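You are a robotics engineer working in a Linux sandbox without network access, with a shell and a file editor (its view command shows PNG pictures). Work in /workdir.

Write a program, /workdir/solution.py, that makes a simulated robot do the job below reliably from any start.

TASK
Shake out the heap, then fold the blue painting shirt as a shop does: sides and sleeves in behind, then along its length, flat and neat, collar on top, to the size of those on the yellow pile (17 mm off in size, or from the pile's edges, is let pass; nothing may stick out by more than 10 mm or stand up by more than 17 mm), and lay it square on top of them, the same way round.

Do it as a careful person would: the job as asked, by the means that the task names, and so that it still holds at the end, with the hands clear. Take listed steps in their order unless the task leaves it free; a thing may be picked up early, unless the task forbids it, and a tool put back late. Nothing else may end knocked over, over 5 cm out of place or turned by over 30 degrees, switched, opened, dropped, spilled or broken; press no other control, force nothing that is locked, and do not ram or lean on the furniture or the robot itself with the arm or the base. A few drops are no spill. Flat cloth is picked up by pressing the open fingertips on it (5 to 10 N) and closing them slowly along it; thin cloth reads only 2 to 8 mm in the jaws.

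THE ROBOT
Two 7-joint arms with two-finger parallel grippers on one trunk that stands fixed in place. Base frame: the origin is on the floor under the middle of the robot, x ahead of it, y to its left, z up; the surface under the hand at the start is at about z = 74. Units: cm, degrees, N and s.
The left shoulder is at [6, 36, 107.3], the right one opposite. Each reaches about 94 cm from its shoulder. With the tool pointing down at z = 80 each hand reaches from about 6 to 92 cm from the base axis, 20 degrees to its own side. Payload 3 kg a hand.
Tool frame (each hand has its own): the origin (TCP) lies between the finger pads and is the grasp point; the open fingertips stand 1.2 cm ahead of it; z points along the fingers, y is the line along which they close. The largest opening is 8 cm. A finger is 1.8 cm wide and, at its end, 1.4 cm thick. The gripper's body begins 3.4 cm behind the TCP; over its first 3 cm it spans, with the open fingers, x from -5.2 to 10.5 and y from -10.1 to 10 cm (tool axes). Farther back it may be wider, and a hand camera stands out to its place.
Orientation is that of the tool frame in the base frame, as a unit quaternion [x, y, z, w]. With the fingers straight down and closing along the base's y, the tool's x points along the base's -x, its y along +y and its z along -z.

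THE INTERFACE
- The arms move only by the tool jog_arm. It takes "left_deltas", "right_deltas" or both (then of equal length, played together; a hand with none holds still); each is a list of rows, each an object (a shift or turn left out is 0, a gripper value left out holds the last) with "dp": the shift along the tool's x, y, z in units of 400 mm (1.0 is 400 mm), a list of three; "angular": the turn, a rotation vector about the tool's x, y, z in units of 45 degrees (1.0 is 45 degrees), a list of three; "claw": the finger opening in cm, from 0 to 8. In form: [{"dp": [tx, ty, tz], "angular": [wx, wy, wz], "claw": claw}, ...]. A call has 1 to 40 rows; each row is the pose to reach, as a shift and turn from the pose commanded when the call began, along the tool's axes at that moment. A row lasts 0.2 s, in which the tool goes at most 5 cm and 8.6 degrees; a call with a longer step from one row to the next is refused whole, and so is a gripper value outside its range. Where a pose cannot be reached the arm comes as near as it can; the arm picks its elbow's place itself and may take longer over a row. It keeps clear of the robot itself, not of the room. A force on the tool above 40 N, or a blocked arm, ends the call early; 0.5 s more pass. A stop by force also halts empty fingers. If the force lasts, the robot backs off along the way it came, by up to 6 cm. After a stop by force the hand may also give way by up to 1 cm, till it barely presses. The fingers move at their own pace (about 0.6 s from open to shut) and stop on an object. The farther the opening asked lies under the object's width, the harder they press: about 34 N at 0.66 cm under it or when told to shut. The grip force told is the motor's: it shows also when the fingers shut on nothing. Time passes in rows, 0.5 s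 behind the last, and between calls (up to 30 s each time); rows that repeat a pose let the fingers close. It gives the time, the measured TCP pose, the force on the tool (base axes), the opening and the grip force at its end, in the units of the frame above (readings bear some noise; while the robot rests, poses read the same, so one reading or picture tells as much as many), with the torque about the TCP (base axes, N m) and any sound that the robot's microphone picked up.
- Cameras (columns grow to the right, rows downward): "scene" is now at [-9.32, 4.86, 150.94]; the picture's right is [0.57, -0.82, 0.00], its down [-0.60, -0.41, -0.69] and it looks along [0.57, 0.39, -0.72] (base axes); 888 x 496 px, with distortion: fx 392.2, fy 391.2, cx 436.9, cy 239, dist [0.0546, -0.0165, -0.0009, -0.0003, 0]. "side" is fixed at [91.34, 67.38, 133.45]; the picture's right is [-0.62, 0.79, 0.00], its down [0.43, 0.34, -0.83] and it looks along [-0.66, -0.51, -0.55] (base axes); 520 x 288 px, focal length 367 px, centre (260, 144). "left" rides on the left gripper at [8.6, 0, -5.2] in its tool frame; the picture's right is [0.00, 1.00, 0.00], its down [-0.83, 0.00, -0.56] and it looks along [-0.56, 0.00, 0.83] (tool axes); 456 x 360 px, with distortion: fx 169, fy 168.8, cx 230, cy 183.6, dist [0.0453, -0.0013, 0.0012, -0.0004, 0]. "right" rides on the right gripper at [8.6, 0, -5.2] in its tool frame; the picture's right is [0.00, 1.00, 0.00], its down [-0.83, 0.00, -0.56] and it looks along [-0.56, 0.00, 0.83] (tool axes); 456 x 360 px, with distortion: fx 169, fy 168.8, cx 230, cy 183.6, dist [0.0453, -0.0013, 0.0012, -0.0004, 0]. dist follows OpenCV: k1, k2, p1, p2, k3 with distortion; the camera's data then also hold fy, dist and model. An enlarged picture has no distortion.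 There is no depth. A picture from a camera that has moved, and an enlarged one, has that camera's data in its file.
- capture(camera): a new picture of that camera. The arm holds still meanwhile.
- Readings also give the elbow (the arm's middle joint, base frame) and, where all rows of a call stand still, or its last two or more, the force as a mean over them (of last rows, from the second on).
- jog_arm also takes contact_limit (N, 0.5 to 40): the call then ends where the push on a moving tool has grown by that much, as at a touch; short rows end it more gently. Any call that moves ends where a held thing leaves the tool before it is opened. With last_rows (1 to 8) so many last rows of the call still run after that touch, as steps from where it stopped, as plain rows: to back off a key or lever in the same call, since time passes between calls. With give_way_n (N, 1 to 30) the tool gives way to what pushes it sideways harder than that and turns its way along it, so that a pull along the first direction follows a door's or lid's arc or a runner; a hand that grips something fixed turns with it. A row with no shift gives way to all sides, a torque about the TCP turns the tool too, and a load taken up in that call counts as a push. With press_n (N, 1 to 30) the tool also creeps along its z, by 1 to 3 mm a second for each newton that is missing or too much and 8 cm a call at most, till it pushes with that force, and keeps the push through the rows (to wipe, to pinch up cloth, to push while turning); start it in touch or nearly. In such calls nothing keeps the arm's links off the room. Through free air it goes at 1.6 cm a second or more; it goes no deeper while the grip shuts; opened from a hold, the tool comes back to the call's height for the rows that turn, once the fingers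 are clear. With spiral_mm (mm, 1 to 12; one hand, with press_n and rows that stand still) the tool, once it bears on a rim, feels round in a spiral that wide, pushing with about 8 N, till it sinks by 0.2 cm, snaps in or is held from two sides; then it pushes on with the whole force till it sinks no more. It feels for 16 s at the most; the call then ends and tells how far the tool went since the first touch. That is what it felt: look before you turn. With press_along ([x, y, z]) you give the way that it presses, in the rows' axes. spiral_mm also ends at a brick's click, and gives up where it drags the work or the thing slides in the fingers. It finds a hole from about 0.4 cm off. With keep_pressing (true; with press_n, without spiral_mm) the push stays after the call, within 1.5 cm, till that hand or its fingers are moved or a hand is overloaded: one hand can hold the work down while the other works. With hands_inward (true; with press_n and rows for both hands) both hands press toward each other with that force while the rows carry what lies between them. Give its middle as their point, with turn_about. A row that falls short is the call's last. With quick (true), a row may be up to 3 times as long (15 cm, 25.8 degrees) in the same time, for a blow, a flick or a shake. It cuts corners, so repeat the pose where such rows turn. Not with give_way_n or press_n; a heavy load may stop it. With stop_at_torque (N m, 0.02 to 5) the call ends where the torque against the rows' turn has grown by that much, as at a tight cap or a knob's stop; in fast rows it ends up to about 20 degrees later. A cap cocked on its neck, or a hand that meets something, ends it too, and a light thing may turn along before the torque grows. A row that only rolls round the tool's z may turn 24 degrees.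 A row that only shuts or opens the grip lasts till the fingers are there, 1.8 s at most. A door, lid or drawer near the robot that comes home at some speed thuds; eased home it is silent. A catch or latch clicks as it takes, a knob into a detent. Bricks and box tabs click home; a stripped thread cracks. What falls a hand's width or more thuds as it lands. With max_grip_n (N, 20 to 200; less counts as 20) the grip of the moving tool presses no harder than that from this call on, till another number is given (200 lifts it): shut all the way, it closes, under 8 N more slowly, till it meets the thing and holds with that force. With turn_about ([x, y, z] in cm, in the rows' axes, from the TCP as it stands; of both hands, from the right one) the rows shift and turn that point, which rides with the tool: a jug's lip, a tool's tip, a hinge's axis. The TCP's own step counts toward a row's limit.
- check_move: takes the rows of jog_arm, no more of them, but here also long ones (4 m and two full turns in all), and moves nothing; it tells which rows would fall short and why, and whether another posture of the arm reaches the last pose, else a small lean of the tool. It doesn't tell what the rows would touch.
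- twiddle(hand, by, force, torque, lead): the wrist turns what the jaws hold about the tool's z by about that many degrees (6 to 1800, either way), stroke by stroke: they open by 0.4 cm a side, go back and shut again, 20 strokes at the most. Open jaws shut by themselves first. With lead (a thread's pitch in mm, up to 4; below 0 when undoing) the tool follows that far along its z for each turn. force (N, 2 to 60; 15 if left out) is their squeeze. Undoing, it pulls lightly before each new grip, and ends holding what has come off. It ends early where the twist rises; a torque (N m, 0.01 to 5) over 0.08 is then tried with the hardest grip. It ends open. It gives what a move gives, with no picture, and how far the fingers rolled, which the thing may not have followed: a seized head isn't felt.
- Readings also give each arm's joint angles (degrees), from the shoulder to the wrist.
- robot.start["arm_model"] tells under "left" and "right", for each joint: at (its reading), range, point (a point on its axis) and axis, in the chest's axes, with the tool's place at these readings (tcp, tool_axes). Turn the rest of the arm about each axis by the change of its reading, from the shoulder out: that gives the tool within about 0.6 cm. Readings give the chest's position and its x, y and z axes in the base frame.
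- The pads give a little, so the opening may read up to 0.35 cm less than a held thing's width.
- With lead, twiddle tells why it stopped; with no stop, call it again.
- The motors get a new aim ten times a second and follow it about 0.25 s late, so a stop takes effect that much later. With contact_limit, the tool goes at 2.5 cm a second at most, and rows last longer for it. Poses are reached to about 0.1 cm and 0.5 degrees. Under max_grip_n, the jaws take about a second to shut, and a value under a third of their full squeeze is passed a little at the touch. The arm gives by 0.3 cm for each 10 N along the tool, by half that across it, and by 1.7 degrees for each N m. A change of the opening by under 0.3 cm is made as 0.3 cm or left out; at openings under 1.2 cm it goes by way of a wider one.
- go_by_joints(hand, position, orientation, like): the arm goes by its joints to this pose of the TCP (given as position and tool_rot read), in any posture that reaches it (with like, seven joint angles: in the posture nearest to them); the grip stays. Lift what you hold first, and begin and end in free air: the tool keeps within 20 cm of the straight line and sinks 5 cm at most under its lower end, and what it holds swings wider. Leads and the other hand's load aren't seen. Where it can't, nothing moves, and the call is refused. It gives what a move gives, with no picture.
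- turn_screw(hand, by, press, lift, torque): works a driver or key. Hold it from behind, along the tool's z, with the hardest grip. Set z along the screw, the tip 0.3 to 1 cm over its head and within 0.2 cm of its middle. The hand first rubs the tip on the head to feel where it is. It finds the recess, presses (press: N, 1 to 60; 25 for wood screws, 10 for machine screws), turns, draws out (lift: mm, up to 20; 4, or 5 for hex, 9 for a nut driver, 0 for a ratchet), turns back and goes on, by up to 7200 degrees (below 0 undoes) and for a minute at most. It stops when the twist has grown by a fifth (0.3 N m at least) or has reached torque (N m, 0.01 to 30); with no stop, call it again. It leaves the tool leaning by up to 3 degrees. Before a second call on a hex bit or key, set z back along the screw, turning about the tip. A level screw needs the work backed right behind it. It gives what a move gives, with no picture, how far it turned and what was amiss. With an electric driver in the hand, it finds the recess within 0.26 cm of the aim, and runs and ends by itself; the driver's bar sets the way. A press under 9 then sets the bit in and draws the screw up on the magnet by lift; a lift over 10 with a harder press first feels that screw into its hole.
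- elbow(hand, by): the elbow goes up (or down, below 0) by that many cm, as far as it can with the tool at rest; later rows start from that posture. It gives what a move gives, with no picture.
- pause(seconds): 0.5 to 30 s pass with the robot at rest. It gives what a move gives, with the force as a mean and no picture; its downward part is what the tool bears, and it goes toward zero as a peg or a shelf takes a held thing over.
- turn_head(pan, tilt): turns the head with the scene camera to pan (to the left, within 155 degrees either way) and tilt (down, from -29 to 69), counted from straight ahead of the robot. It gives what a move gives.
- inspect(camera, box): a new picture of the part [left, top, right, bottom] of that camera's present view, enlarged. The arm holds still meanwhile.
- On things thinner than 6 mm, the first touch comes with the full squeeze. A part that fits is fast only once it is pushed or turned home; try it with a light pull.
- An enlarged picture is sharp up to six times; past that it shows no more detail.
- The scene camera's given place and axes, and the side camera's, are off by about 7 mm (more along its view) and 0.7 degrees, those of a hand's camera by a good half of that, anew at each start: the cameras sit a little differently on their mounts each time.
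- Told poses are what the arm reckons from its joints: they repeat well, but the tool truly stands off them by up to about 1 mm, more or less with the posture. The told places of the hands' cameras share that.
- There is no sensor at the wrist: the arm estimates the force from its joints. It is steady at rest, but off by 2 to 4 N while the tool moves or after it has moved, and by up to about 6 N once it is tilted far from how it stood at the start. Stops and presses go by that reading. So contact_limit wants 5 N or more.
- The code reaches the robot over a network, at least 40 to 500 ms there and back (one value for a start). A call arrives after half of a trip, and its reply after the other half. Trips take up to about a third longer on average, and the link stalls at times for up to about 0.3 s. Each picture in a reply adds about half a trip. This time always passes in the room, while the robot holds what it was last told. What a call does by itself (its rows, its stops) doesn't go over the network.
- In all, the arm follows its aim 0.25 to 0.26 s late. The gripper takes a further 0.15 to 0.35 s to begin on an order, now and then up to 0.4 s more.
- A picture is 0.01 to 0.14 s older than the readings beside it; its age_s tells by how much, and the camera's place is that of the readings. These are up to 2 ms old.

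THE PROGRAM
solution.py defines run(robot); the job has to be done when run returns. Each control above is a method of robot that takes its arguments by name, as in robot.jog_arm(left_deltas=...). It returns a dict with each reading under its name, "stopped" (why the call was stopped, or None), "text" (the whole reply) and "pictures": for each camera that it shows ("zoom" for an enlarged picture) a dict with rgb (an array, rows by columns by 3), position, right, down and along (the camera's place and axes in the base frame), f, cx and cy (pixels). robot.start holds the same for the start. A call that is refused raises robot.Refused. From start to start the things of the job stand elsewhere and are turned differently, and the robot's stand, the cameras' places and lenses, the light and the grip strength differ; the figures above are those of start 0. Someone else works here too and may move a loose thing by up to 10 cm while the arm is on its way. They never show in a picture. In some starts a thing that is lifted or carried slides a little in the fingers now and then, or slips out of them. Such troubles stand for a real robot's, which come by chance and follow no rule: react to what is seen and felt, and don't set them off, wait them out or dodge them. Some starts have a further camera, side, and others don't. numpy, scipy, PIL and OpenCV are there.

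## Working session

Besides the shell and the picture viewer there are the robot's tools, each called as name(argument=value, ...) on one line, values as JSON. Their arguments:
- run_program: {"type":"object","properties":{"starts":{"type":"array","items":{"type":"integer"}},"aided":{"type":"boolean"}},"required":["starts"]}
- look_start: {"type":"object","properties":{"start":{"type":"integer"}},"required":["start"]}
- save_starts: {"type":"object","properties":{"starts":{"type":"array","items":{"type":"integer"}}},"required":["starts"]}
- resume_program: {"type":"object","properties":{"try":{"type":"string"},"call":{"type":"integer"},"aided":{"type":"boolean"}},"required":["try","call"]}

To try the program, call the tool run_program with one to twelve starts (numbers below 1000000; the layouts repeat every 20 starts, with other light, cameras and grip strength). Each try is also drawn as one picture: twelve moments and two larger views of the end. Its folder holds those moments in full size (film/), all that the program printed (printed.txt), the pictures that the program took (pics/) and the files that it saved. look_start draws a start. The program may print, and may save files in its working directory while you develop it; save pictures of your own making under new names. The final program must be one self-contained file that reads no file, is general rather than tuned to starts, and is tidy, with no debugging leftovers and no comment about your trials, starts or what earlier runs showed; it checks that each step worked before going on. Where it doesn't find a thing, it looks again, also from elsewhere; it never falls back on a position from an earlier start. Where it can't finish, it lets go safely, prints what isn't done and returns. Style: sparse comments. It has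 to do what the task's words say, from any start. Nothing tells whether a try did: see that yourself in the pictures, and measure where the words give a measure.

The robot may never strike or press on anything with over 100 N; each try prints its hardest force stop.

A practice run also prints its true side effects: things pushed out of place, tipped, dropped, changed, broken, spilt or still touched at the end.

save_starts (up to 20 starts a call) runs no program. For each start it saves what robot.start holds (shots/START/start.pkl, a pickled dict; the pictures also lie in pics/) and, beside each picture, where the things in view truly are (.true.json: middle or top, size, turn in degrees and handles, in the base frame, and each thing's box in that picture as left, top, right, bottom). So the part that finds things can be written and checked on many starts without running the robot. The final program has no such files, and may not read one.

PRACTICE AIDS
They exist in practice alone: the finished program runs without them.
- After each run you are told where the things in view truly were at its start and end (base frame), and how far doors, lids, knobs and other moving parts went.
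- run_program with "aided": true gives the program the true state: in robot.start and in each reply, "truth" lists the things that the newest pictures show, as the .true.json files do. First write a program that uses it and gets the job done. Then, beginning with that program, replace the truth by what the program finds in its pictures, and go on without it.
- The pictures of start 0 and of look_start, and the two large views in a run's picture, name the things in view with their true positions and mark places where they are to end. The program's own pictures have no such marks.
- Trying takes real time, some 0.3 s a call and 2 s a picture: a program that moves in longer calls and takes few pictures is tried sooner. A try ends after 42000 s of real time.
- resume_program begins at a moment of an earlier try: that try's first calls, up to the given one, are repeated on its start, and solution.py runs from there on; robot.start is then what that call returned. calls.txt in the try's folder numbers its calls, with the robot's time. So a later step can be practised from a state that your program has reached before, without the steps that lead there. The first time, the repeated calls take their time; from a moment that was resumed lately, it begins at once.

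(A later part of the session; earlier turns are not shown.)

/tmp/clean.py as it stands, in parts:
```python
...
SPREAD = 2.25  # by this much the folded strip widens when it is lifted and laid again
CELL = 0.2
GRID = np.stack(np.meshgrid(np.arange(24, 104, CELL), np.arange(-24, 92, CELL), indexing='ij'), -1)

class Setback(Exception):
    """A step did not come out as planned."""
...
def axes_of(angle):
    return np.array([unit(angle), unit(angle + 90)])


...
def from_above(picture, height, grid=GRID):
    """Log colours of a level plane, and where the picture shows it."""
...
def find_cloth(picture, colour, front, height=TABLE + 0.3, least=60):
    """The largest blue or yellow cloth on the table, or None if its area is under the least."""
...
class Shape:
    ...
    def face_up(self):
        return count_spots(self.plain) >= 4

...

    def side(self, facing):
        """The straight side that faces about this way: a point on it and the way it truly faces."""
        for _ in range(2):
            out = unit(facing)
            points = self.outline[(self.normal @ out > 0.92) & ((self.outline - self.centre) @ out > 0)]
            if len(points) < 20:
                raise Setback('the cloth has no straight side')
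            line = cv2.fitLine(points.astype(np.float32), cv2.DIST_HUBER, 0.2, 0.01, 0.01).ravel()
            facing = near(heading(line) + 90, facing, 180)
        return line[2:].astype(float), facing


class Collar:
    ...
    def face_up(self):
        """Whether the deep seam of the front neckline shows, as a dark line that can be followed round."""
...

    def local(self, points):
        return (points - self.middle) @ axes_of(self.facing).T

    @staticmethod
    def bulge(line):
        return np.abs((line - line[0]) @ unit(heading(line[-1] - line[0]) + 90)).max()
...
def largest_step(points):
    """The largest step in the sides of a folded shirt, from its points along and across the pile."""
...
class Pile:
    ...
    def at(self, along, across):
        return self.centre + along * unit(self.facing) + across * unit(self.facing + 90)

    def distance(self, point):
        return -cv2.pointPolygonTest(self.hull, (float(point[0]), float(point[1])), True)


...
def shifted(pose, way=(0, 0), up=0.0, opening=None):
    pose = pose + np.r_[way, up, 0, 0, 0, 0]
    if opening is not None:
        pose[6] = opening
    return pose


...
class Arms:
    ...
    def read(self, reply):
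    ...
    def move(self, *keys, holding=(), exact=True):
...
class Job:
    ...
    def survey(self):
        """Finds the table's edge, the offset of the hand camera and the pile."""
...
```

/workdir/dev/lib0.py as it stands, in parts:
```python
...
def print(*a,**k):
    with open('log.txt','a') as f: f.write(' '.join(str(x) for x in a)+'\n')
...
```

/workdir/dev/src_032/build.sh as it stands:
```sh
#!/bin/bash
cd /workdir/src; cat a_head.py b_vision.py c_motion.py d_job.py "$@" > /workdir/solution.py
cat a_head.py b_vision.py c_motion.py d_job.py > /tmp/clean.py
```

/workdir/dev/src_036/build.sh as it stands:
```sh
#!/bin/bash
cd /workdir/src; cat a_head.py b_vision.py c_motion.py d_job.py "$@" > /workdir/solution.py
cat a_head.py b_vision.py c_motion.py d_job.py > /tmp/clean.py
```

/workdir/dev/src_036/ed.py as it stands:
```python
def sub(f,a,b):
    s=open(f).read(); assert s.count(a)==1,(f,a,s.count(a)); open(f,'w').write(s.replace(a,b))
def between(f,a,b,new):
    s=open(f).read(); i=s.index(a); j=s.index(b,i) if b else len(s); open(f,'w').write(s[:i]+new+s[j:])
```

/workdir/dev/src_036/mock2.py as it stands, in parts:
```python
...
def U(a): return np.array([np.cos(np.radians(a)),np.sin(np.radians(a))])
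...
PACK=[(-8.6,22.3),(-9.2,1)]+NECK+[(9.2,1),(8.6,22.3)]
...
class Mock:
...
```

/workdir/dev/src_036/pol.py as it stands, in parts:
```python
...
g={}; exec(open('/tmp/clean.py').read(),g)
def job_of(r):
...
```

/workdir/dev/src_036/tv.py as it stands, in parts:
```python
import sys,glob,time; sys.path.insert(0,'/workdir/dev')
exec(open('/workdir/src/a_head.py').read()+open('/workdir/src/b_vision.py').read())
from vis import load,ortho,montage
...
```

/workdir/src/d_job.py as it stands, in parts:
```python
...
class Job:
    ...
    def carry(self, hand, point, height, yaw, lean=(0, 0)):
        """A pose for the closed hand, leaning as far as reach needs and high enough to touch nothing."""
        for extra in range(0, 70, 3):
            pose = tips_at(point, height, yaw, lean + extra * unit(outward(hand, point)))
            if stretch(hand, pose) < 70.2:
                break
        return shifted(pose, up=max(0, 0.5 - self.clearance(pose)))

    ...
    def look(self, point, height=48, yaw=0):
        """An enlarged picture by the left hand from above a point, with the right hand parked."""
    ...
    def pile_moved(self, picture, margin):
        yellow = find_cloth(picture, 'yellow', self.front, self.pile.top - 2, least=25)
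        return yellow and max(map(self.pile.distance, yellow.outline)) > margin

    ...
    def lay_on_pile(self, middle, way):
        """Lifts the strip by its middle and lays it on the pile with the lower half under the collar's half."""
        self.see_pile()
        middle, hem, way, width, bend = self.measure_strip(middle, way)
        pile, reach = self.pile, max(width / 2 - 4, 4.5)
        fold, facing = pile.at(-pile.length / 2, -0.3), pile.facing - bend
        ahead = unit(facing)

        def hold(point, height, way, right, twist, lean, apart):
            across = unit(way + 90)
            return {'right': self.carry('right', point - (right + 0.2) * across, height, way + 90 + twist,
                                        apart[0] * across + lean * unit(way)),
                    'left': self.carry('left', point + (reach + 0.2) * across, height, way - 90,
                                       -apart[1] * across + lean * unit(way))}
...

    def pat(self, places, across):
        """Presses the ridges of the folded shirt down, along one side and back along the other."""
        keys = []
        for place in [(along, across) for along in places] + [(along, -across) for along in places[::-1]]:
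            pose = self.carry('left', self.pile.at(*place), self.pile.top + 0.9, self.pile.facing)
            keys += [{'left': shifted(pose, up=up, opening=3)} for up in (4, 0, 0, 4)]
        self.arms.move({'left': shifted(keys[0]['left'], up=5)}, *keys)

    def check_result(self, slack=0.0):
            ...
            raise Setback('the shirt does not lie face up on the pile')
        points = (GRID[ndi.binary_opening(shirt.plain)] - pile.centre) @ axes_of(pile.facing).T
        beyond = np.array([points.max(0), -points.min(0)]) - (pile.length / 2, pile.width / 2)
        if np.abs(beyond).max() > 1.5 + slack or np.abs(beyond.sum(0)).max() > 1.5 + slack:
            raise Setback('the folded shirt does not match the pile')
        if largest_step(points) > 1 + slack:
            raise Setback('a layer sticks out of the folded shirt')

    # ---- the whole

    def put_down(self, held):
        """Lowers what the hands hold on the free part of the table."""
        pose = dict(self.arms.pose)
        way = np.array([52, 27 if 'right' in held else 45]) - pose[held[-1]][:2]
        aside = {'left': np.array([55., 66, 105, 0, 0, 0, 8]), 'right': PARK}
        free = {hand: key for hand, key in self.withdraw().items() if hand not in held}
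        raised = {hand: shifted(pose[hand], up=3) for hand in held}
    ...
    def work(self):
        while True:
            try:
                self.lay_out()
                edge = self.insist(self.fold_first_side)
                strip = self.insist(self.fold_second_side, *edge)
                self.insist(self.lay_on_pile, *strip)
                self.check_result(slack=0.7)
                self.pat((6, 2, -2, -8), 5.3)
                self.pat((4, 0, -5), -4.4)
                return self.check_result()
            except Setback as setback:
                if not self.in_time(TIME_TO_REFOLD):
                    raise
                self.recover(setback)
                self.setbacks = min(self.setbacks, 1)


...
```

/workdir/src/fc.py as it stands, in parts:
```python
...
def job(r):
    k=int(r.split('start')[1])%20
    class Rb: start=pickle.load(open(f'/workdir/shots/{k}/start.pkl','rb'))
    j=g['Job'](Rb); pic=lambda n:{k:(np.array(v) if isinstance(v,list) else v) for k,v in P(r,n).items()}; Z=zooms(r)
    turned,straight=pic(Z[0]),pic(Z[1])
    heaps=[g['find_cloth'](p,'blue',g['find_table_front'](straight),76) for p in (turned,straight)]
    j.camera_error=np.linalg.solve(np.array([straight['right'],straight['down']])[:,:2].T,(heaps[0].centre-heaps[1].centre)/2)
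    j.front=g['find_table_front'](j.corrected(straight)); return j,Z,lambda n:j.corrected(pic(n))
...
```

View /workdir/dev/v.jpg

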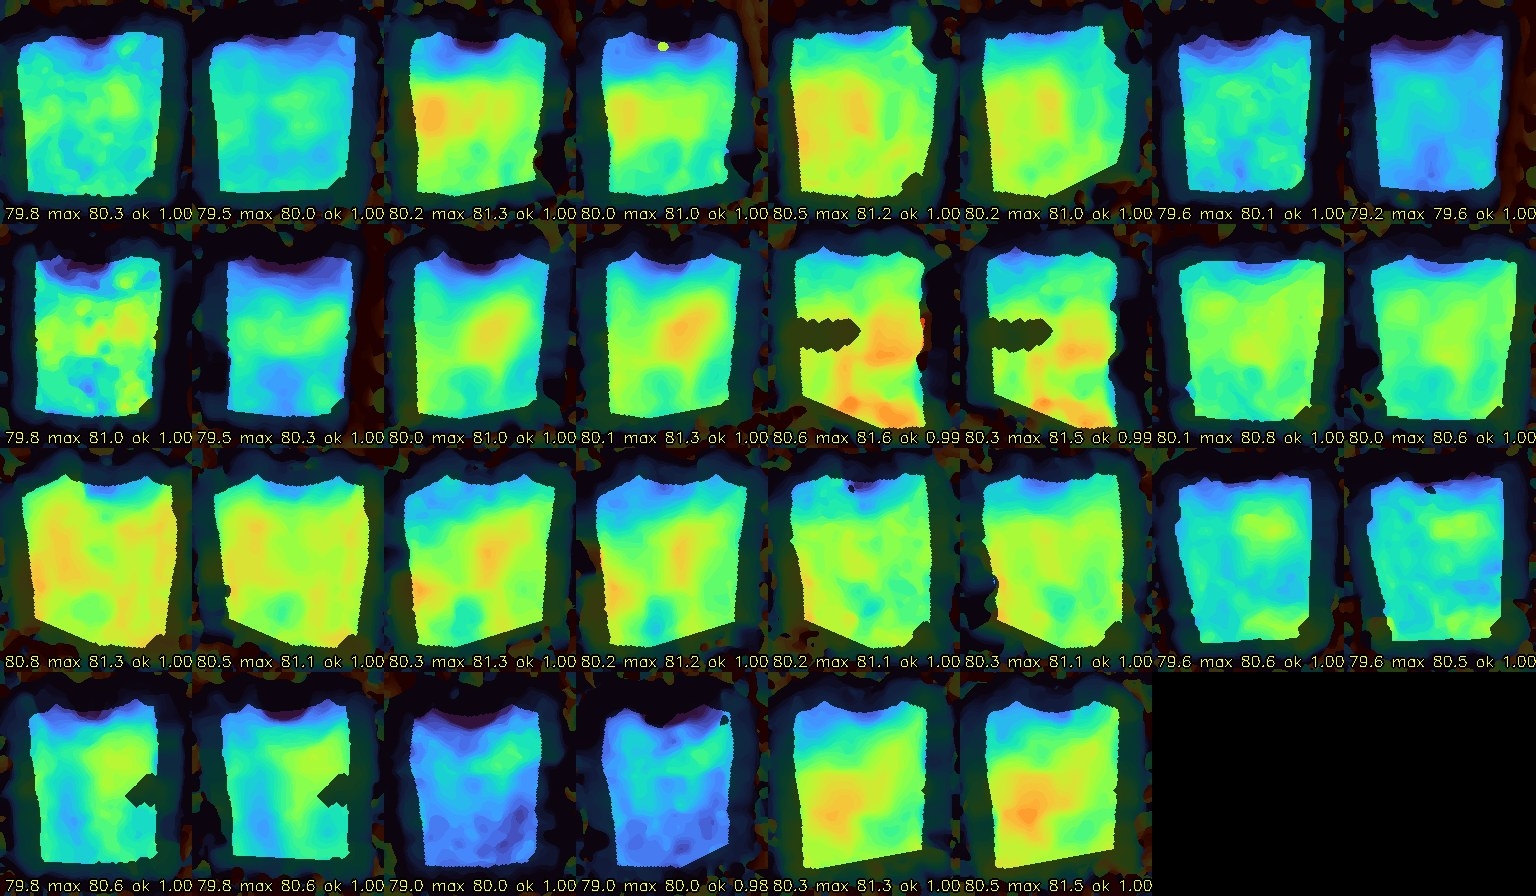

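```bash
cd /workdir/src; python3 - <<'EOF'
from ed import *
sub('b_vision.py','''    def side(self, facing):
''','''    def hump(self, other, base):
        """The highest place and how far it stands above the rest, from the weave as another picture shows it."""
        box = ndi.find_objects(self.mask.astype(int))[0]
        levels, matches = base + np.arange(-0.5, 7, 0.1), []
        for level in levels:
            lights = (from_above(picture, level, GRID[box])[0].mean(-1) for picture in (self.picture, other))
            a, b = (light - ndi.gaussian_filter(light, 2) for light in lights)
            ab, aa, bb = (ndi.gaussian_filter(term, 3.2) for term in (a * b, a * a, b * b))
            matches.append(ab / np.sqrt(aa * bb + 1e-12))
        inner, fit = ndi.binary_erosion(self.mask[box], iterations=5), np.max(matches, 0)
        sure = inner & (fit >= min(0.6, np.median(fit[inner])))
        heights = ndi.median_filter(levels[np.argmax(matches, 0)] * sure, 5)[sure]
        return GRID[box][sure][heights == heights.max()][0], heights.max() - np.median(heights)

    def side(self, facing):
''')
between('d_job.py','    def pat(self, places, across):','    # ---- the whole','''    def pat(self, places):
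        """Presses the folded shirt down at places along and across the pile."""
        keys = []
        for place in places:
            pose = self.carry('left', self.pile.at(*place), self.pile.top + 0.9, self.pile.facing)
            keys += [{'left': shifted(pose, up=up, opening=3)} for up in (4, 0, 0, 4)]
        self.arms.move({'left': shifted(keys[0]['left'], up=5)}, *keys)

    def check_outline(self, slack=0.0):
        pile = self.pile
        picture = self.look(pile.centre, 36)
        shirt = find_cloth(picture, 'blue', self.front, pile.top + 1.5)
        if not shirt or not shirt.face_up() or self.pile_moved(picture, 2):
            raise Setback('the shirt does not lie face up on the pile')
        points = pile.local(GRID[ndi.binary_opening(shirt.plain)])
        beyond = np.array([points.max(0), -points.min(0)]) - (pile.length / 2, pile.width / 2)
        if np.abs(beyond).max() > 1.5 + slack or np.abs(beyond.sum(0)).max() > 1.5 + slack:
            raise Setback('the folded shirt does not match the pile')
        if largest_step(points) > 1 + slack:
            raise Setback('a layer sticks out of the folded shirt')
        return shirt

    def flatten(self):
        """Pats the folded shirt all over, then where it still stands up."""
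        self.check_outline(slack=0.7)
        places = PATS
        for limit in (1.25, 1.45, 1.55):
            self.pat(places)
            shirt = self.check_outline()
            hump, rise = shirt.hump(self.look(shirt.picture['position'][:2] + (0, 9), 36), self.pile.top)
            if rise < limit:
                return
            places = np.clip(self.pile.local(hump) + [(-1.5, 0), (1.5, 0)], (-9, -5.5), (9, 5.5))
        raise Setback('the folded shirt does not lie flat')

''')
sub('d_job.py','''                self.check_result(slack=0.7)
                self.pat((6, 2, -2, -8), 5.3)
                self.pat((4, 0, -5), -4.4)
                return self.check_result()
''','''                return self.flatten()
''')
sub('d_job.py','pile.at(-pile.length / 2, -0.3)','pile.at(-pile.length / 2, -0.15)')
sub('b_vision.py','''    def distance(self, point):
''','''    def local(self, points):
        return (points - self.centre) @ axes_of(self.facing).T

    def distance(self, point):
''')
sub('a_head.py','CELL = 0.2\n','''PATS = [(6, 5.3), (2, 5.3), (-2, 5.3), (-8, 5.3), (-8, -5.3), (-2, -5.3), (2, -5.3), (6, -5.3),
        (4, -4.4), (0, -4.4), (-5, -4.4), (-5, 4.4), (0, 4.4), (4, 4.4)]
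CELL = 0.2
''')
EOF
cat a_head.py b_vision.py c_motion.py d_job.py > /tmp/clean.py
cat > t30.py <<'EOF'
from pol import *
import time
def coarse(p,f=280):
    k=f/p['f']; rgb=cv2.resize(p['rgb'],None,fx=k,fy=k,interpolation=cv2.INTER_AREA)
    return dict(p,rgb=rgb,f=p['f']*k,cx=(p['cx']+.5)*k-.5,cy=(p['cy']+.5)*k-.5,**({'fy':p['fy']*k} if 'fy' in p else {}))
for r in sys.argv[1:]:
    j,E,pic=job_of(r); st=[e for e in E if 'stereo' in e[1]]
    for a,b in zip(st[::2],st[1::2]):
        res=[e for e in E if '_result' in e[1] and e[0]<a[0]][-1]
        ep=[e for e in E if 'see_pile/look' in e[1] and e[0]<res[0]][-1]; p=g['Pile'](g['find_cloth'](pic(ep[0]),'yellow',j.front,76.05),78.05)
        shirt=g['find_cloth'](pic(res[0]),'blue',j.front,79.55); s=''
        for other in (a,b):
            t0=time.process_time(); h,rise=shirt.hump(coarse(pic(other[0])),78.05); s+=' | %s %.1f (%.1fs)'%(p.local(h).round(1),rise,time.process_time()-t0)
        print(r,s,re.findall(r'top_z=(\S+)',b[2]))
EOF
python3 t30.py 031_start21 031_start26 031_start33 032_start27 033_start58 033_start60 034_start61 034_start80 034_start88 034_start97 035_start63 035_start65 035_start73 035_start78; cat mock3.py | head -60
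```

```text
031_start21  | [ 0.8 -3.1] 0.7 (0.8s) | [-3.6  7.9] 0.5 (0.8s) ['80.7']
031_start26  | [-0.9  6. ] 1.2 (0.9s) | [-2.6  5.4] 1.1 (0.8s) ['81.7']
031_start33  | [-2.2  0.2] 0.8 (1.0s) | [0.3 0.5] 0.8 (0.9s) ['81.1']
032_start27  | [-4.   5.1] 0.8 (0.8s) | [-3.9  6.7] 0.4 (0.7s) ['81.0']
032_start27  | [ 0.4 -0.6] 1.1 (0.8s) | [ 0.8 -4. ] 0.9 (0.7s) ['81.4']
033_start58  | [-0.9 -0.8] 1.1 (0.9s) | [ 0.3 -1.2] 1.2 (0.8s) []
033_start60  | [-8.5  1.9] 1.1 (1.0s) | [-8.8  1.8] 1.2 (1.0s) []
034_start61  | [-3.2 -2. ] 0.6 (0.8s) | [-3.1 -1.8] 0.6 (0.8s) []
034_start80  | [-3.5  7.1] 0.6 (0.9s) | [3.3 4.2] 0.6 (1.1s) []
034_start88  | [-3.9  7.3] 1.1 (1.0s) | [-5.4  7.5] 1.1 (0.9s) []
034_start97  | [-8.   7.1] 1.0 (1.0s) | [-3.1  6.7] 0.8 (1.0s) []
035_start63  | [ 3.5 -3.6] 1.0 (0.8s) | [-8.7 -6.3] 0.9 (0.7s) []
035_start65  | [ 2.  -3.2] 1.0 (0.9s) | [ 1.4 -4.4] 0.9 (0.9s) []
035_start73  | [ 4.1 -3.9] 1.2 (0.8s) | [ 2.9 -4.5] 1.1 (0.9s) []
035_start78  | [-4.6  3.8] 1.1 (1.0s) | [-4.1  3.5] 1.2 (1.0s) []
"""Closed-loop mock with my rough cloth model: python3 mock3.py flags seeds...  (v verbose, f stop when flat, p pictures)"""
import sys,os; os.environ['OPENBLAS_NUM_THREADS']='1'; sys.path.insert(0,'/workdir/dev/sur')
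from cloth import Cloth
from mock2 import *
from vis import montage
import io,contextlib,traceback
cv2.setNumThreads(1)
class Done(BaseException): pass
def where():
    f,n=sys._getframe(1),[]
    while f:
        if f.f_code.co_filename.endswith('solution.py'): n.append(f.f_code.co_name)
        f=f.f_back
    return n
class Phys(Mock):
    def __init__(s,seed,verbose=False,miss=.05):
        Mock.__init__(s,seed%20,verbose=verbose); s.rng=r=np.random.default_rng(seed); s.miss=miss; s.c=c=Cloth(bend=r.choice([4000,8000])); s.ims=[]; s.acts=[]
        t=PILES[s.k]; f=t['yaw']+90; c.pile=(np.array(t['centre'][:2]),np.array([U(f),U(f+90)])); I=np.eye(3); a=r.uniform(0,360)
        c.put(np.c_[(c.V+(0,21))@np.array([U(a),U(a+90)])+(58,42),np.full(c.n,125)]); i=r.integers(c.n); c.grab('x',[i],[[0,0,0]],(c.x[i].copy(),I))
        c.go(1.5,{'x':(np.array([58,42,128.]),I)}); c.go(1)
        for z in range(120,78,-6): c.go(.25,{'x':(np.r_[(58,42)+5*U(z*15),z],I)})
        c.drop('x'); c.go(1)
        s.sp=[]
        for p in SPOTS:
            t=np.argmin(np.linalg.norm(c.V[c.T].mean(1)-(p[0],-p[1]),axis=1)); s.sp.append(t)
    def where(s): return where()
    def pose(s,h): x,R,_,_=s.arm[h].fk(s.arm[h].q); return x,R
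    def ground(s,p):
        c,ax=s.c.pile; return 78.2 if (np.abs(ax@(p[:2]-c))<(11.4,9.4)).all() else 74
    def jog_arm(s,left_deltas=None,right_deltas=None,quick=False,press_n=None,contact_limit=None,**kw):
        rows={h:r for h,r in (('left',left_deltas),('right',right_deltas)) if r}; c=s.c; wh=where(); tag='/'.join(w for w in wh[::-1] if w not in('run','work','jog','move','stage'))
        n=len(next(iter(rows.values()))); assert 1<=n<=40 and all(len(r)==n for r in rows.values()),n
        o={h:s.pose(h) for h in rows}; last={h:(np.zeros(3),Rot.identity()) for h in rows}; worst={}; gap=99; stopped=None; f0=dict(c.force); top=0
        if press_n:
            for h in rows:
                x,R=o[h]; low=x[2]-np.abs(R[2])@(.9,s.w[h]/2+1.4,1.2); o[h]=(x+R[:,2]*(low-s.ground(x)-.15)/-R[2,2],R)
        for i in range(n):
            dt=.2
            for h,r in rows.items():
                a=s.arm[h]; dp=np.array(r[i].get('dp',[0,0,0]))*40; dr=Rot.from_rotvec(np.array(r[i].get('angular',[0,0,0]))*np.pi/4); m=3 if quick else 1
                assert np.linalg.norm(dp-last[h][0])<=5*m and np.degrees((last[h][1].inv()*dr).magnitude())<=8.6*m,(h,i,dp,last[h][0])
                if contact_limit: dt=max(dt,np.linalg.norm(dp-last[h][0])/2.5)
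                last[h]=(dp,dr); a.q,e,an=a.ik(o[h][0]+o[h][1]@dp,Rot.from_matrix(o[h][1])*dr,it=25)
                if e>.3 or an>1.5: worst[h]=max(worst.get(h,(0,)),(round(float(e),1),round(float(an),1),i,np.degrees(a.q).round().tolist()))
                if 'claw' in r[i]:
                    w=r[i]['claw']; assert 0<=w<=8; s.w[h]=w
                    if w>1 and h in c.held: c.drop(h)
                    if w==0:
                        x,R=s.pose(h); l=(c.x-x)@R; d=np.hypot(l[:,0],l[:,1]); ids=np.nonzero((d<max(1.35,d.min()+.01))&(d<1.7)&(np.abs(l[:,2])<4))[0]
                        if len(ids) and s.rng.random()>s.miss: c.grab(h,ids,l[ids]*(1,1,0)+(0,0,.7),(x,R)); s.w[h]=.3
                        s.acts.append((h[0],np.round(c.V[ids].mean(0)).astype(int).tolist() if h in c.held else None))
            c.go(dt,{h:s.pose(h) for h in rows if h in c.held}); s.t+=.45 if press_n else dt
            top=max([top]+[np.linalg.norm(f) for f in c.force.values()])
            if i%3==2 or i==n-1: gap=min(gap,s.gap())
            if contact_limit:
                if any(np.linalg.norm(c.force[h]-f0[h])>contact_limit/3 for h in c.held) or any(not c.held and s.pose(h)[0][2]<s.ground(s.pose(h)[0])+1.3 for h in rows): stopped='touch'; break
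        c.go(.7); s.t+=.7+bool(press_n)*1.3
        if worst: s.warn.append(f'SHORT {tag} {worst}')
        if gap<0: s.warn.append(f'GAP {tag} {gap:.1f}')
        if top>5: s.warn.append(f'PULL {tag} {top:.1f}')
```

```bash
cd /workdir/src; ./build.sh; cat mock2.py | cut -c1-260 | head -90; sed -n 60,120p mock3.py | cut -c1-260
```

```text
import sys, pickle, numpy as np, cv2, os, inspect as insp
from scipy.spatial.transform import Rotation as Rot
sys.path.insert(0,'/workdir/dev')
from kin import Arm
from vis import project
from piles import P as PILES
def U(a): return np.array([np.cos(np.radians(a)),np.sin(np.radians(a))])
def H(v): return np.degrees(np.arctan2(v[1],v[0]))
NECK=[(-5.6,1.2),(-4.7,0),(-3.3,.7),(-1.5,1.15),(1.5,1.15),(3.3,.7),(4.7,0),(5.6,1.2)]
FLAT=[(-15.5,43.5),(-15,18),(-17.5,18),(-16,6),(-13.3,4.6)]+NECK+[(13.3,4.6),(16,6),(17.5,18),(15,18),(15.5,43.5)]
ONCE=[(-15.5,43.5),(-19,25),(-14.5,17.2),(-18.5,19.8),(-24.3,11.7),(-13.3,4.6)]+NECK+[(13.3,4.6),(24.3,11.7)]
AFOLD=[(-15.5,43.5),(-15,18),(-17.5,18),(-16,6),(-13.3,4.6)]+NECK+[(9.2,2.8),(9.2,43.5)]
STRIP=[(-9.2,43.5),(-9.2,2.8)]+NECK+[(9.2,2.8),(9.2,43.5)]
PACK=[(-8.6,22.3),(-9.2,1)]+NECK+[(9.2,1),(8.6,22.3)]
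def place(shape,neck,facing):
    s=np.array(shape,float); return np.array(neck)+s[:,:1]*U(facing-90)-s[:,1:]*U(facing)
SPOTS=[(-6,14),(-2,14),(2,14),(6,14),(6,18),(-3,20),(1,19),(4,25),(-4,27)]
def seg(p,q,n=7): return np.linspace(p,q,n)
class Mock:
    class Refused(Exception): pass
    def __init__(s,k,wrong=False,mirror=False,verbose=False):
        s.start=pickle.load(open(f'/workdir/shots/{k}/start.pkl','rb')); s.t=0; s.k=k; s.v=verbose
        s.arm={h:Arm(h,s.start) for h in ('left','right')}; s.w={'left':8,'right':8}
        s.poly=np.array([(46,30),(50,45),(60,48),(66,40),(60,28)],float); s.spots=[]; s.wrong=wrong; s.mirror=mirror; s.checks=0
        s.err=np.array([.3,-.25,0]); s.warn=[]; s.mingap={}
    def where(s):
        return [f.function for f in insp.stack() if f.filename.endswith('solution.py')]
    def state(s,pics={}):
        d={'stopped':None,'text':'','time_s':round(s.t,1),'pictures':pics}
        for h,a in s.arm.items():
            x,R,P,A=a.fk(a.q)
            d.update({h+'_position':x.tolist(),h+'_tool_rot':Rot.from_matrix(R).as_quat().tolist(),h+'_contact_force':[0,0,0],h+'_grip_width':s.w[h],h+'_finger_force':0,h+'_joint angles':np.degrees(a.q).round(1).tolist(),h+'_elbow':P[3].tolist()})
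        return d
    def gap(s):
        pts=[];rad=[]
        for a in s.arm.values():
            x,R,P,A=a.fk(a.q); z=R[:,2]; F=x-21*z; W=F+(P[5]-F)-A[5]*((P[5]-F)@A[5]); E=P[3]-A[3]*((P[3]-P[1])@A[3])
            parts=[(seg(P[1],E),7),(seg(E,W),6.5),(seg(W,F,3),5.5),(seg(F-5*z,x-12*z),5),(seg(x-6.5*z-R[:,1]*7,x-6.5*z+R[:,1]*7),3.2),(seg(x-6*z,x-6*z+R[:,0]*8.5,3),2)]
            pts.append(np.vstack([p for p,_ in parts])); rad.append(np.concatenate([[r]*len(p) for p,r in parts]))
        return (np.linalg.norm(pts[0][:,None]-pts[1][None],axis=2)-rad[0][:,None]-rad[1][None]).min()
    def play(s,rows,quick=False,long=False):
        n=len(next(iter(rows.values()))); assert 1<=n<=40 and all(len(r)==n for r in rows.values()),n
        o={h:s.arm[h].fk(s.arm[h].q)[:2] for h in rows}; last={h:(np.zeros(3),Rot.identity()) for h in rows}; worst={}; gap=99
        for i in range(n):
            for h,r in rows.items():
                a=s.arm[h]; dp=np.array(r[i].get('dp',[0,0,0]))*40; dr=Rot.from_rotvec(np.array(r[i].get('angular',[0,0,0]))*np.pi/4)
                m=3 if quick else 1
                if not long: assert np.linalg.norm(dp-last[h][0])<=5*m and np.degrees((last[h][1].inv()*dr).magnitude())<=8.6*m,(h,i,dp,last[h][0])
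                last[h]=(dp,dr); tgt=(o[h][0]+o[h][1]@dp,Rot.from_matrix(o[h][1])*dr)
                a.q,e,an=a.path(*tgt,2) if long else a.ik(*tgt,it=25)
                if e>.3 or an>1.5: worst[h]=max(worst.get(h,(0,)),(round(float(e),1),round(float(an),1),i,np.degrees(a.q).round().tolist()))
                if 'claw' in r[i] and not long: assert 0<=r[i]['claw']<=8; s.w[h]=max(r[i]['claw'],.4)
            gap=min(gap,s.gap())
        return n,worst,gap
    def jog_arm(s,left_deltas=None,right_deltas=None,quick=False,**kw):
        rows={h:r for h,r in (('left',left_deltas),('right',right_deltas)) if r}; was=dict(s.w)
        before={h:np.array(s.state()[h+'_position'][:2]) for h in s.arm}
        if 'feel_height' in s.where() and 'contact_limit' in kw: rows={'left':rows['left'][:19]}
        n,worst,gap=s.play(rows,quick); wh=s.where(); tag='/'.join(w for w in wh[::-1] if w not in('run','work','jog','move'))
        if worst: s.warn.append(f'SHORT {tag} {worst}')
        if gap<2: s.warn.append(f'GAP {tag} {gap:.1f}')
        s.t+=(.45 if 'press_n' in kw else .2)*n+.7+('press_n' in kw)*1.3
        st=s.state(); L,R=np.array(st['left_position'][:2]),np.array(st['right_position'][:2])
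        if s.v: print(f'{s.t:6.1f} {tag:45s} n={n} gap={gap:.0f}',np.round(st['left_position'],1),np.round(st['right_position'],1))
        if 'trail' in wh and st['left_position'][2]<80: s.poly=np.array([L+(3,-2),L+(-3,2),(40,36),(43,26),(52,32)]); s.spots=[]
        if any(was[h]<1 and s.w[h]>1 for h in s.w):
            L,R=before['left'],before['right']
            if 'lay_diagonal' in wh:
                a=H(L-R); f=a-38.6-90; s.poly=place(ONCE,(0,0),f); s.poly+=R-2*U(a)-s.poly[-1]
                if s.mirror: d=(s.poly-(L+R)/2)@U(a); s.poly=s.poly-2*d[:,None]*U(a); s.mirror=False
            elif 'turn_round' in wh or ('lay_flat' in wh and 'tug' not in wh):
                f=H(L-R)-90; s.neck=((L+R)/2+4.9*U(f),f); s.set(FLAT,'lay_flat' in wh); s.wrong=False
            elif 'tug' in wh: s.neck=(L+2.7*U(s.neck[1]),s.neck[1]); s.set(FLAT,True)
            elif 'fold_behind' in wh:
                f=H(L-R); first=not hasattr(s,'first'); s.first=1
                s.neck=(L+3.7*U(f)+(7.5 if first else -7.5)*U(f+90),f); s.set(AFOLD if first else STRIP,True)
            elif 'lay_on_pile' in wh:
                f=H(L-R)-90; s.neck=((L+R)/2+20.3*U(f),f); s.poly=place(PACK,*s.neck); s.spots=[]; s.z=79.2
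        return st
    z=74.3
    def set(s,shape,spots):
        s.poly=place(shape,*s.neck); s.poly[:,0]=np.maximum(s.poly[:,0],34.2); s.spots=place(SPOTS,*s.neck) if spots else []
    def check_move(s,left_deltas=None,right_deltas=None):
        rows={h:r for h,r in (('left',left_deltas),('right',right_deltas)) if r}; q={h:a.q.copy() for h,a in s.arm.items()}
        n,worst,gap=s.play(rows,long=True); s.checks+=1
        for h in q: s.arm[h].q=q[h]
        if worst or gap<-3: s.warn.append(f'check {s.where()[2]} {worst} gap {gap:.1f}')
        return {'text':'short' if worst or gap<-3 else 'every row is in reach'}
    def turn_head(s,**k): s.t+=1; return s.state()
    def go_by_joints(s,hand,position,orientation,like=None):
        if top>5: s.warn.append(f'PULL {tag} {top:.1f}')
        st=s.state(); st['stopped']=stopped
        [s.acts.append(w) for w in wh if w in ('trail','spread','lay_by_shoulders','tug','fold_behind','lay_on_pile','nudge') and w not in s.acts[-1:] and press_n is None and c.held and 'release' not in wh]
        if s.v: print(f'{s.t:6.1f} {tag:45s} n={n} gap={gap:.0f}',np.round(st['left_position'],1),np.round(st['right_position'],1),stopped or '')
        return st
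    def shot(s,camera,box=None):
        s.poly=np.array([(0,0),(0,.1),(.1,0)],float); wh=s.where; s.where=lambda:[]; p=Mock.shot(s,camera,box); s.where=wh; c=s.c; im=p['rgb']
        true=dict(p,position=p['position']+(s.err[0]*p['right']+s.err[1]*p['down'])*(camera in s.arm)); uv=(project(true,c.x)*16).astype(np.int32)
        for t in c.T: cv2.fillConvexPoly(im,uv[t],(75,125,195),cv2.LINE_8,4)
        for t in s.sp:
            X=c.x[c.T[t]]
            if np.cross(X[1]-X[0],X[2]-X[0])@(p['position']-X[0])>0: cv2.fillConvexPoly(im,uv[c.T[t]],(230,220,100),cv2.LINE_8,4)
        if {'see_shirt','check_result'}&set(where()):
            s.ims.append((c.top(4),f'{s.t:.0f}')); s.acts.append(f'|{len(s.ims)-1}')
        return p
if __name__=='__main__':
    fl=sys.argv[1]; src=open(os.environ.get('SOL','/tmp/clean.py')).read(); ims=[]; labs=[]; T=[]
    for k in sys.argv[2:]:
        g={}; exec(compile(src,'solution.py','exec'),g); m=Phys(int(k),'v' in fl); out=io.StringIO()
        def face(col):
            c=m.c; k=np.argsort(np.linalg.norm(c.V[c.T].mean(1)-(0,-4),axis=1))[:8]; X=c.x[c.T[k]]
            return bool(np.cross(X[:,1]-X[:,0],X[:,2]-X[:,0])[:,2].sum()>0 and np.linalg.norm(X.mean((0,1))[:2]-col.middle)<8)
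        import functools; cp=functools.cached_property(face); cp.__set_name__(g['Collar'],'face_up'); g['Collar'].face_up=cp
        g['Job'].is_smooth=lambda j,s,c:m.rng.random()<.8
        if 'f' in fl:
            def stop(*a,**k): raise Done
            g['Job'].fold_behind=stop
        with contextlib.redirect_stdout(sys.stdout if 'v' in fl else out):
            try: g['run'](m)
            except Done: print('flat')
            except Exception: print(traceback.format_exc())
        print('== seed',k,'time',round(m.t),' '.join(a if isinstance(a,str) else f'{a[0]}{a[1]}'.replace(' ','') for a in m.acts).replace('|','\n   ' if 'l' in fl else '|')); T.append(round(m.t))
        print('   ',out.getvalue().replace('Trying again, as ','').replace('\n',' / ')[:1500])
        if 'w' in fl: [print('   ',w[:200]) for w in m.warn[:12]]
        for j,(im,t) in enumerate(m.ims[:16]): ims.append(im); labs.append(f'{k}:{j} t={t}')
        sys.stdout.flush()
    print('times',T,'mean',np.mean(T))
    if 'p' in fl: montage(ims[:56],7,labels=labs,out='/workdir/dev/m%s.jpg'%sys.argv[2])
```

```bash
cd /workdir/src; cat > t31.py <<'EOF'
"""flatten() on the kinematic mock for all piles, with the re-pat path forced."""
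from mock2 import *
src=open('/tmp/clean.py').read()
for k in range(20):
    g={}; exec(compile(src,'solution.py','exec'),g); m=Mock(k); j=g['Job'](m); j.survey()
    t=PILES[k]; f=t['yaw']+90; c=np.array(t['centre'][:2]); m.neck=(c+11*U(f),f); m.poly=place(PACK,*m.neck); m.spots=place([(-6,14),(-2,14),(2,14),(6,14),(6,18),(-3,19)],*m.neck); m.z=79.5; m.warn=[]
    rises=[1.5,1.5,1.0]; base=[]; real=g['Shape'].hump
    def hump(s,other,top):
        real(s,other,top); base.append(np.round(other['position']-s.picture['position'],1).tolist()); return j.pile.at(*((10,-8),(-10,-8),(0,0))[len(base)-1]),rises.pop(0)
    g['Shape'].hump=hump
    try: j.flatten(); r='ok'
    except g['Setback'] as e: r=e
    print(k,r,base[:1],len(base),[w[:110] for w in m.warn[:3]])
EOF
python3 t31.py; awk 'length>120' /workdir/solution.py; python3 -m pyflakes /workdir/solution.py 2>&1 | head
```

```text
0 ok [[-0.3, 9.3, 0.0]] 3 []
1 ok [[-0.3, 9.3, 0.0]] 3 []
2 ok [[-0.3, 9.3, 0.0]] 3 []
3 ok [[-0.3, 9.3, 0.0]] 3 []
4 ok [[-0.3, 9.3, 0.0]] 3 []
5 ok [[-0.3, 9.3, 0.0]] 3 []
6 ok [[-0.3, 9.3, 0.0]] 3 []
7 ok [[-0.3, 9.3, 0.0]] 3 []
8 ok [[-0.3, 9.3, 0.0]] 3 []
9 ok [[-0.3, 9.3, 0.0]] 3 []
10 ok [[-0.3, 9.3, 0.0]] 3 []
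11 ok [[-0.3, 9.3, 0.0]] 3 []
12 ok [[-0.3, 9.3, 0.0]] 3 []
13 ok [[-0.3, 9.3, 0.0]] 3 []
14 ok [[-0.3, 9.3, 0.0]] 3 []
15 ok [[-0.3, 9.3, 0.0]] 3 []
16 ok [[-0.3, 9.3, 0.0]] 3 []
17 ok [[-0.3, 9.3, 0.0]] 3 []
18 ok [[-0.3, 9.3, 0.0]] 3 []
19 ok [[-0.3, 9.3, 0.0]] 3 []
python3.13: No module named pyflakes
```

```bash
cd /workdir/src; cat > t32.py <<'EOF'
from fc import *
for r in sys.argv[1:]:
    j,Z,pic=job(r); p=g['Pile'](g['find_cloth'](pic(Z[-4]),'yellow',j.front,76.05),78.05)
    f=g['find_cloth'](pic(Z[-1]),'blue',j.front,79.55); pts=p.local(GRID[ndi.binary_opening(f.plain)]); b=np.array([pts.max(0),-pts.min(0)])-(p.length/2,p.width/2)
    k=22.9/p.length; loc=p.local(f.outline)*k; inner=p.local(f.points)*k
    print(r,'pile %.1f x %.1f'%(p.length,p.width),'gate size',b.sum(0).round(1),'edge %.1f'%np.abs(b).max(),'| scaled',np.ptp(loc,axis=0).round(1),'1-99%',(np.percentile(inner,99,axis=0)-np.percentile(inner,1,axis=0)).round(1))
EOF
python3 t32.py $(cd ../runs; ls -d 036*)
```

```text
036_start104 pile 23.1 x 19.1 gate size [0.1 0.2] edge 0.4 | scaled [23.4 19.5] 1-99% [21.7 18.2]
036_start105 pile 22.9 x 19.0 gate size [0.3 1. ] edge 0.8 | scaled [23.4 20.3] 1-99% [21.7 18.7]
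036_start106 pile 23.1 x 19.1 gate size [-0.2 -0.6] edge 0.7 | scaled [23.  18.6] 1-99% [21.4 17.5]
036_start107 pile 23.6 x 19.7 gate size [ 0.  -0.2] edge 0.5 | scaled [23.2 19.1] 1-99% [22.  17.8]
036_start108 pile 22.7 x 19.0 gate size [-0.3 -0.5] edge 0.5 | scaled [22.8 19.3] 1-99% [21.2 17.8]
036_start109 pile 22.8 x 18.9 gate size [-0.3  0.2] edge 0.5 | scaled [22.9 19.4] 1-99% [21.3 18. ]
036_start110 pile 23.1 x 19.2 gate size [0.3 0.3] edge 0.5 | scaled [23.3 20.2] 1-99% [21.8 18.6]
036_start111 pile 23.2 x 19.3 gate size [ 0.9 -0. ] edge 0.6 | scaled [24.1 19.5] 1-99% [22.6 17.9]
036_start112 pile 22.6 x 18.6 gate size [0.2 0.7] edge 1.0 | scaled [23.3 19.9] 1-99% [21.8 18.6]
036_start113 pile 23.4 x 19.3 gate size [-0.3  0.7] edge 0.8 | scaled [23.  19.8] 1-99% [21.5 18.5]
036_start114 pile 22.9 x 19.0 gate size [0.2 0.2] edge 1.1 | scaled [23.6 19.7] 1-99% [21.9 18.5]
036_start115 pile 23.2 x 19.4 gate size [0.5 1.4] edge 1.2 | scaled [23.7 20.7] 1-99% [22.1 19.2]
```

```bash
cd /workdir/src; python3 - <<'EOF'
from ed import *
sub('d_job.py','np.abs(beyond).max() > 1.5 + slack or np.abs(beyond.sum(0)).max() > 1.5 + slack','np.abs(beyond).max() > 1.3 + slack or np.abs(beyond.sum(0)).max() > 1.3 + slack')
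sub('d_job.py','self.check_outline(slack=0.7)','self.check_outline(slack=0.8)')
EOF
./build.sh; mkdir -p ../dev/src_037; cp a_head.py b_vision.py c_motion.py d_job.py ../dev/src_037/; diff ../runs/036_start115/solution.py ../solution.py; python3 t31.py | head -3
```

```text
28a29,30
> PATS = [(6, 5.3), (2, 5.3), (-2, 5.3), (-8, 5.3), (-8, -5.3), (-2, -5.3), (2, -5.3), (6, -5.3),
>         (4, -4.4), (0, -4.4), (-5, -4.4), (-5, 4.4), (0, 4.4), (4, 4.4)]
194a197,210
>     def hump(self, other, base):
>         """The highest place and how far it stands above the rest, from the weave as another picture shows it."""
>         box = ndi.find_objects(self.mask.astype(int))[0]
>         levels, matches = base + np.arange(-0.5, 7, 0.1), []
>         for level in levels:
>             lights = (from_above(picture, level, GRID[box])[0].mean(-1) for picture in (self.picture, other))
>             a, b = (light - ndi.gaussian_filter(light, 2) for light in lights)
>             ab, aa, bb = (ndi.gaussian_filter(term, 3.2) for term in (a * b, a * a, b * b))
>             matches.append(ab / np.sqrt(aa * bb + 1e-12))
>         inner, fit = ndi.binary_erosion(self.mask[box], iterations=5), np.max(matches, 0)
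>         sure = inner & (fit >= min(0.6, np.median(fit[inner])))
>         heights = ndi.median_filter(levels[np.argmax(matches, 0)] * sure, 5)[sure]
>         return GRID[box][sure][heights == heights.max()][0], heights.max() - np.median(heights)
> 
306a323,325
>     def local(self, points):
>         return (points - self.centre) @ axes_of(self.facing).T
> 
975c994
<         fold, facing = pile.at(-pile.length / 2, -0.3), pile.facing - bend
---
>         fold, facing = pile.at(-pile.length / 2, -0.15), pile.facing - bend
1013,1014c1032,1033
<     def pat(self, places, across):
<         """Presses the ridges of the folded shirt down, along one side and back along the other."""
---
>     def pat(self, places):
>         """Presses the folded shirt down at places along and across the pile."""
1016c1035
<         for place in [(along, across) for along in places] + [(along, -across) for along in places[::-1]]:
---
>         for place in places:
1021c1040
<     def check_result(self, slack=0.0):
---
>     def check_outline(self, slack=0.0):
1027c1046
<         points = (GRID[ndi.binary_opening(shirt.plain)] - pile.centre) @ axes_of(pile.facing).T
---
>         points = pile.local(GRID[ndi.binary_opening(shirt.plain)])
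1029c1048
<         if np.abs(beyond).max() > 1.5 + slack or np.abs(beyond.sum(0)).max() > 1.5 + slack:
---
>         if np.abs(beyond).max() > 1.3 + slack or np.abs(beyond.sum(0)).max() > 1.3 + slack:
1032a1052,1065
>         return shirt
> 
>     def flatten(self):
>         """Pats the folded shirt all over, then where it still stands up."""
>         self.check_outline(slack=0.8)
>         places = PATS
>         for limit in (1.25, 1.45, 1.55):
>             self.pat(places)
>             shirt = self.check_outline()
>             hump, rise = shirt.hump(self.look(shirt.picture['position'][:2] + (0, 9), 36), self.pile.top)
>             if rise < limit:
>                 return
>             places = np.clip(self.pile.local(hump) + [(-1.5, 0), (1.5, 0)], (-9, -5.5), (9, 5.5))
>         raise Setback('the folded shirt does not lie flat')
1080,1083c1113
<                 self.check_result(slack=0.7)
<                 self.pat((6, 2, -2, -8), 5.3)
<                 self.pat((4, 0, -5), -4.4)
<                 return self.check_result()
---
>                 return self.flatten()
0 ok [[-0.3, 9.3, 0.0]] 3 []
1 ok [[-0.3, 9.3, 0.0]] 3 []
2 ok [[-0.3, 9.3, 0.0]] 3 []
```

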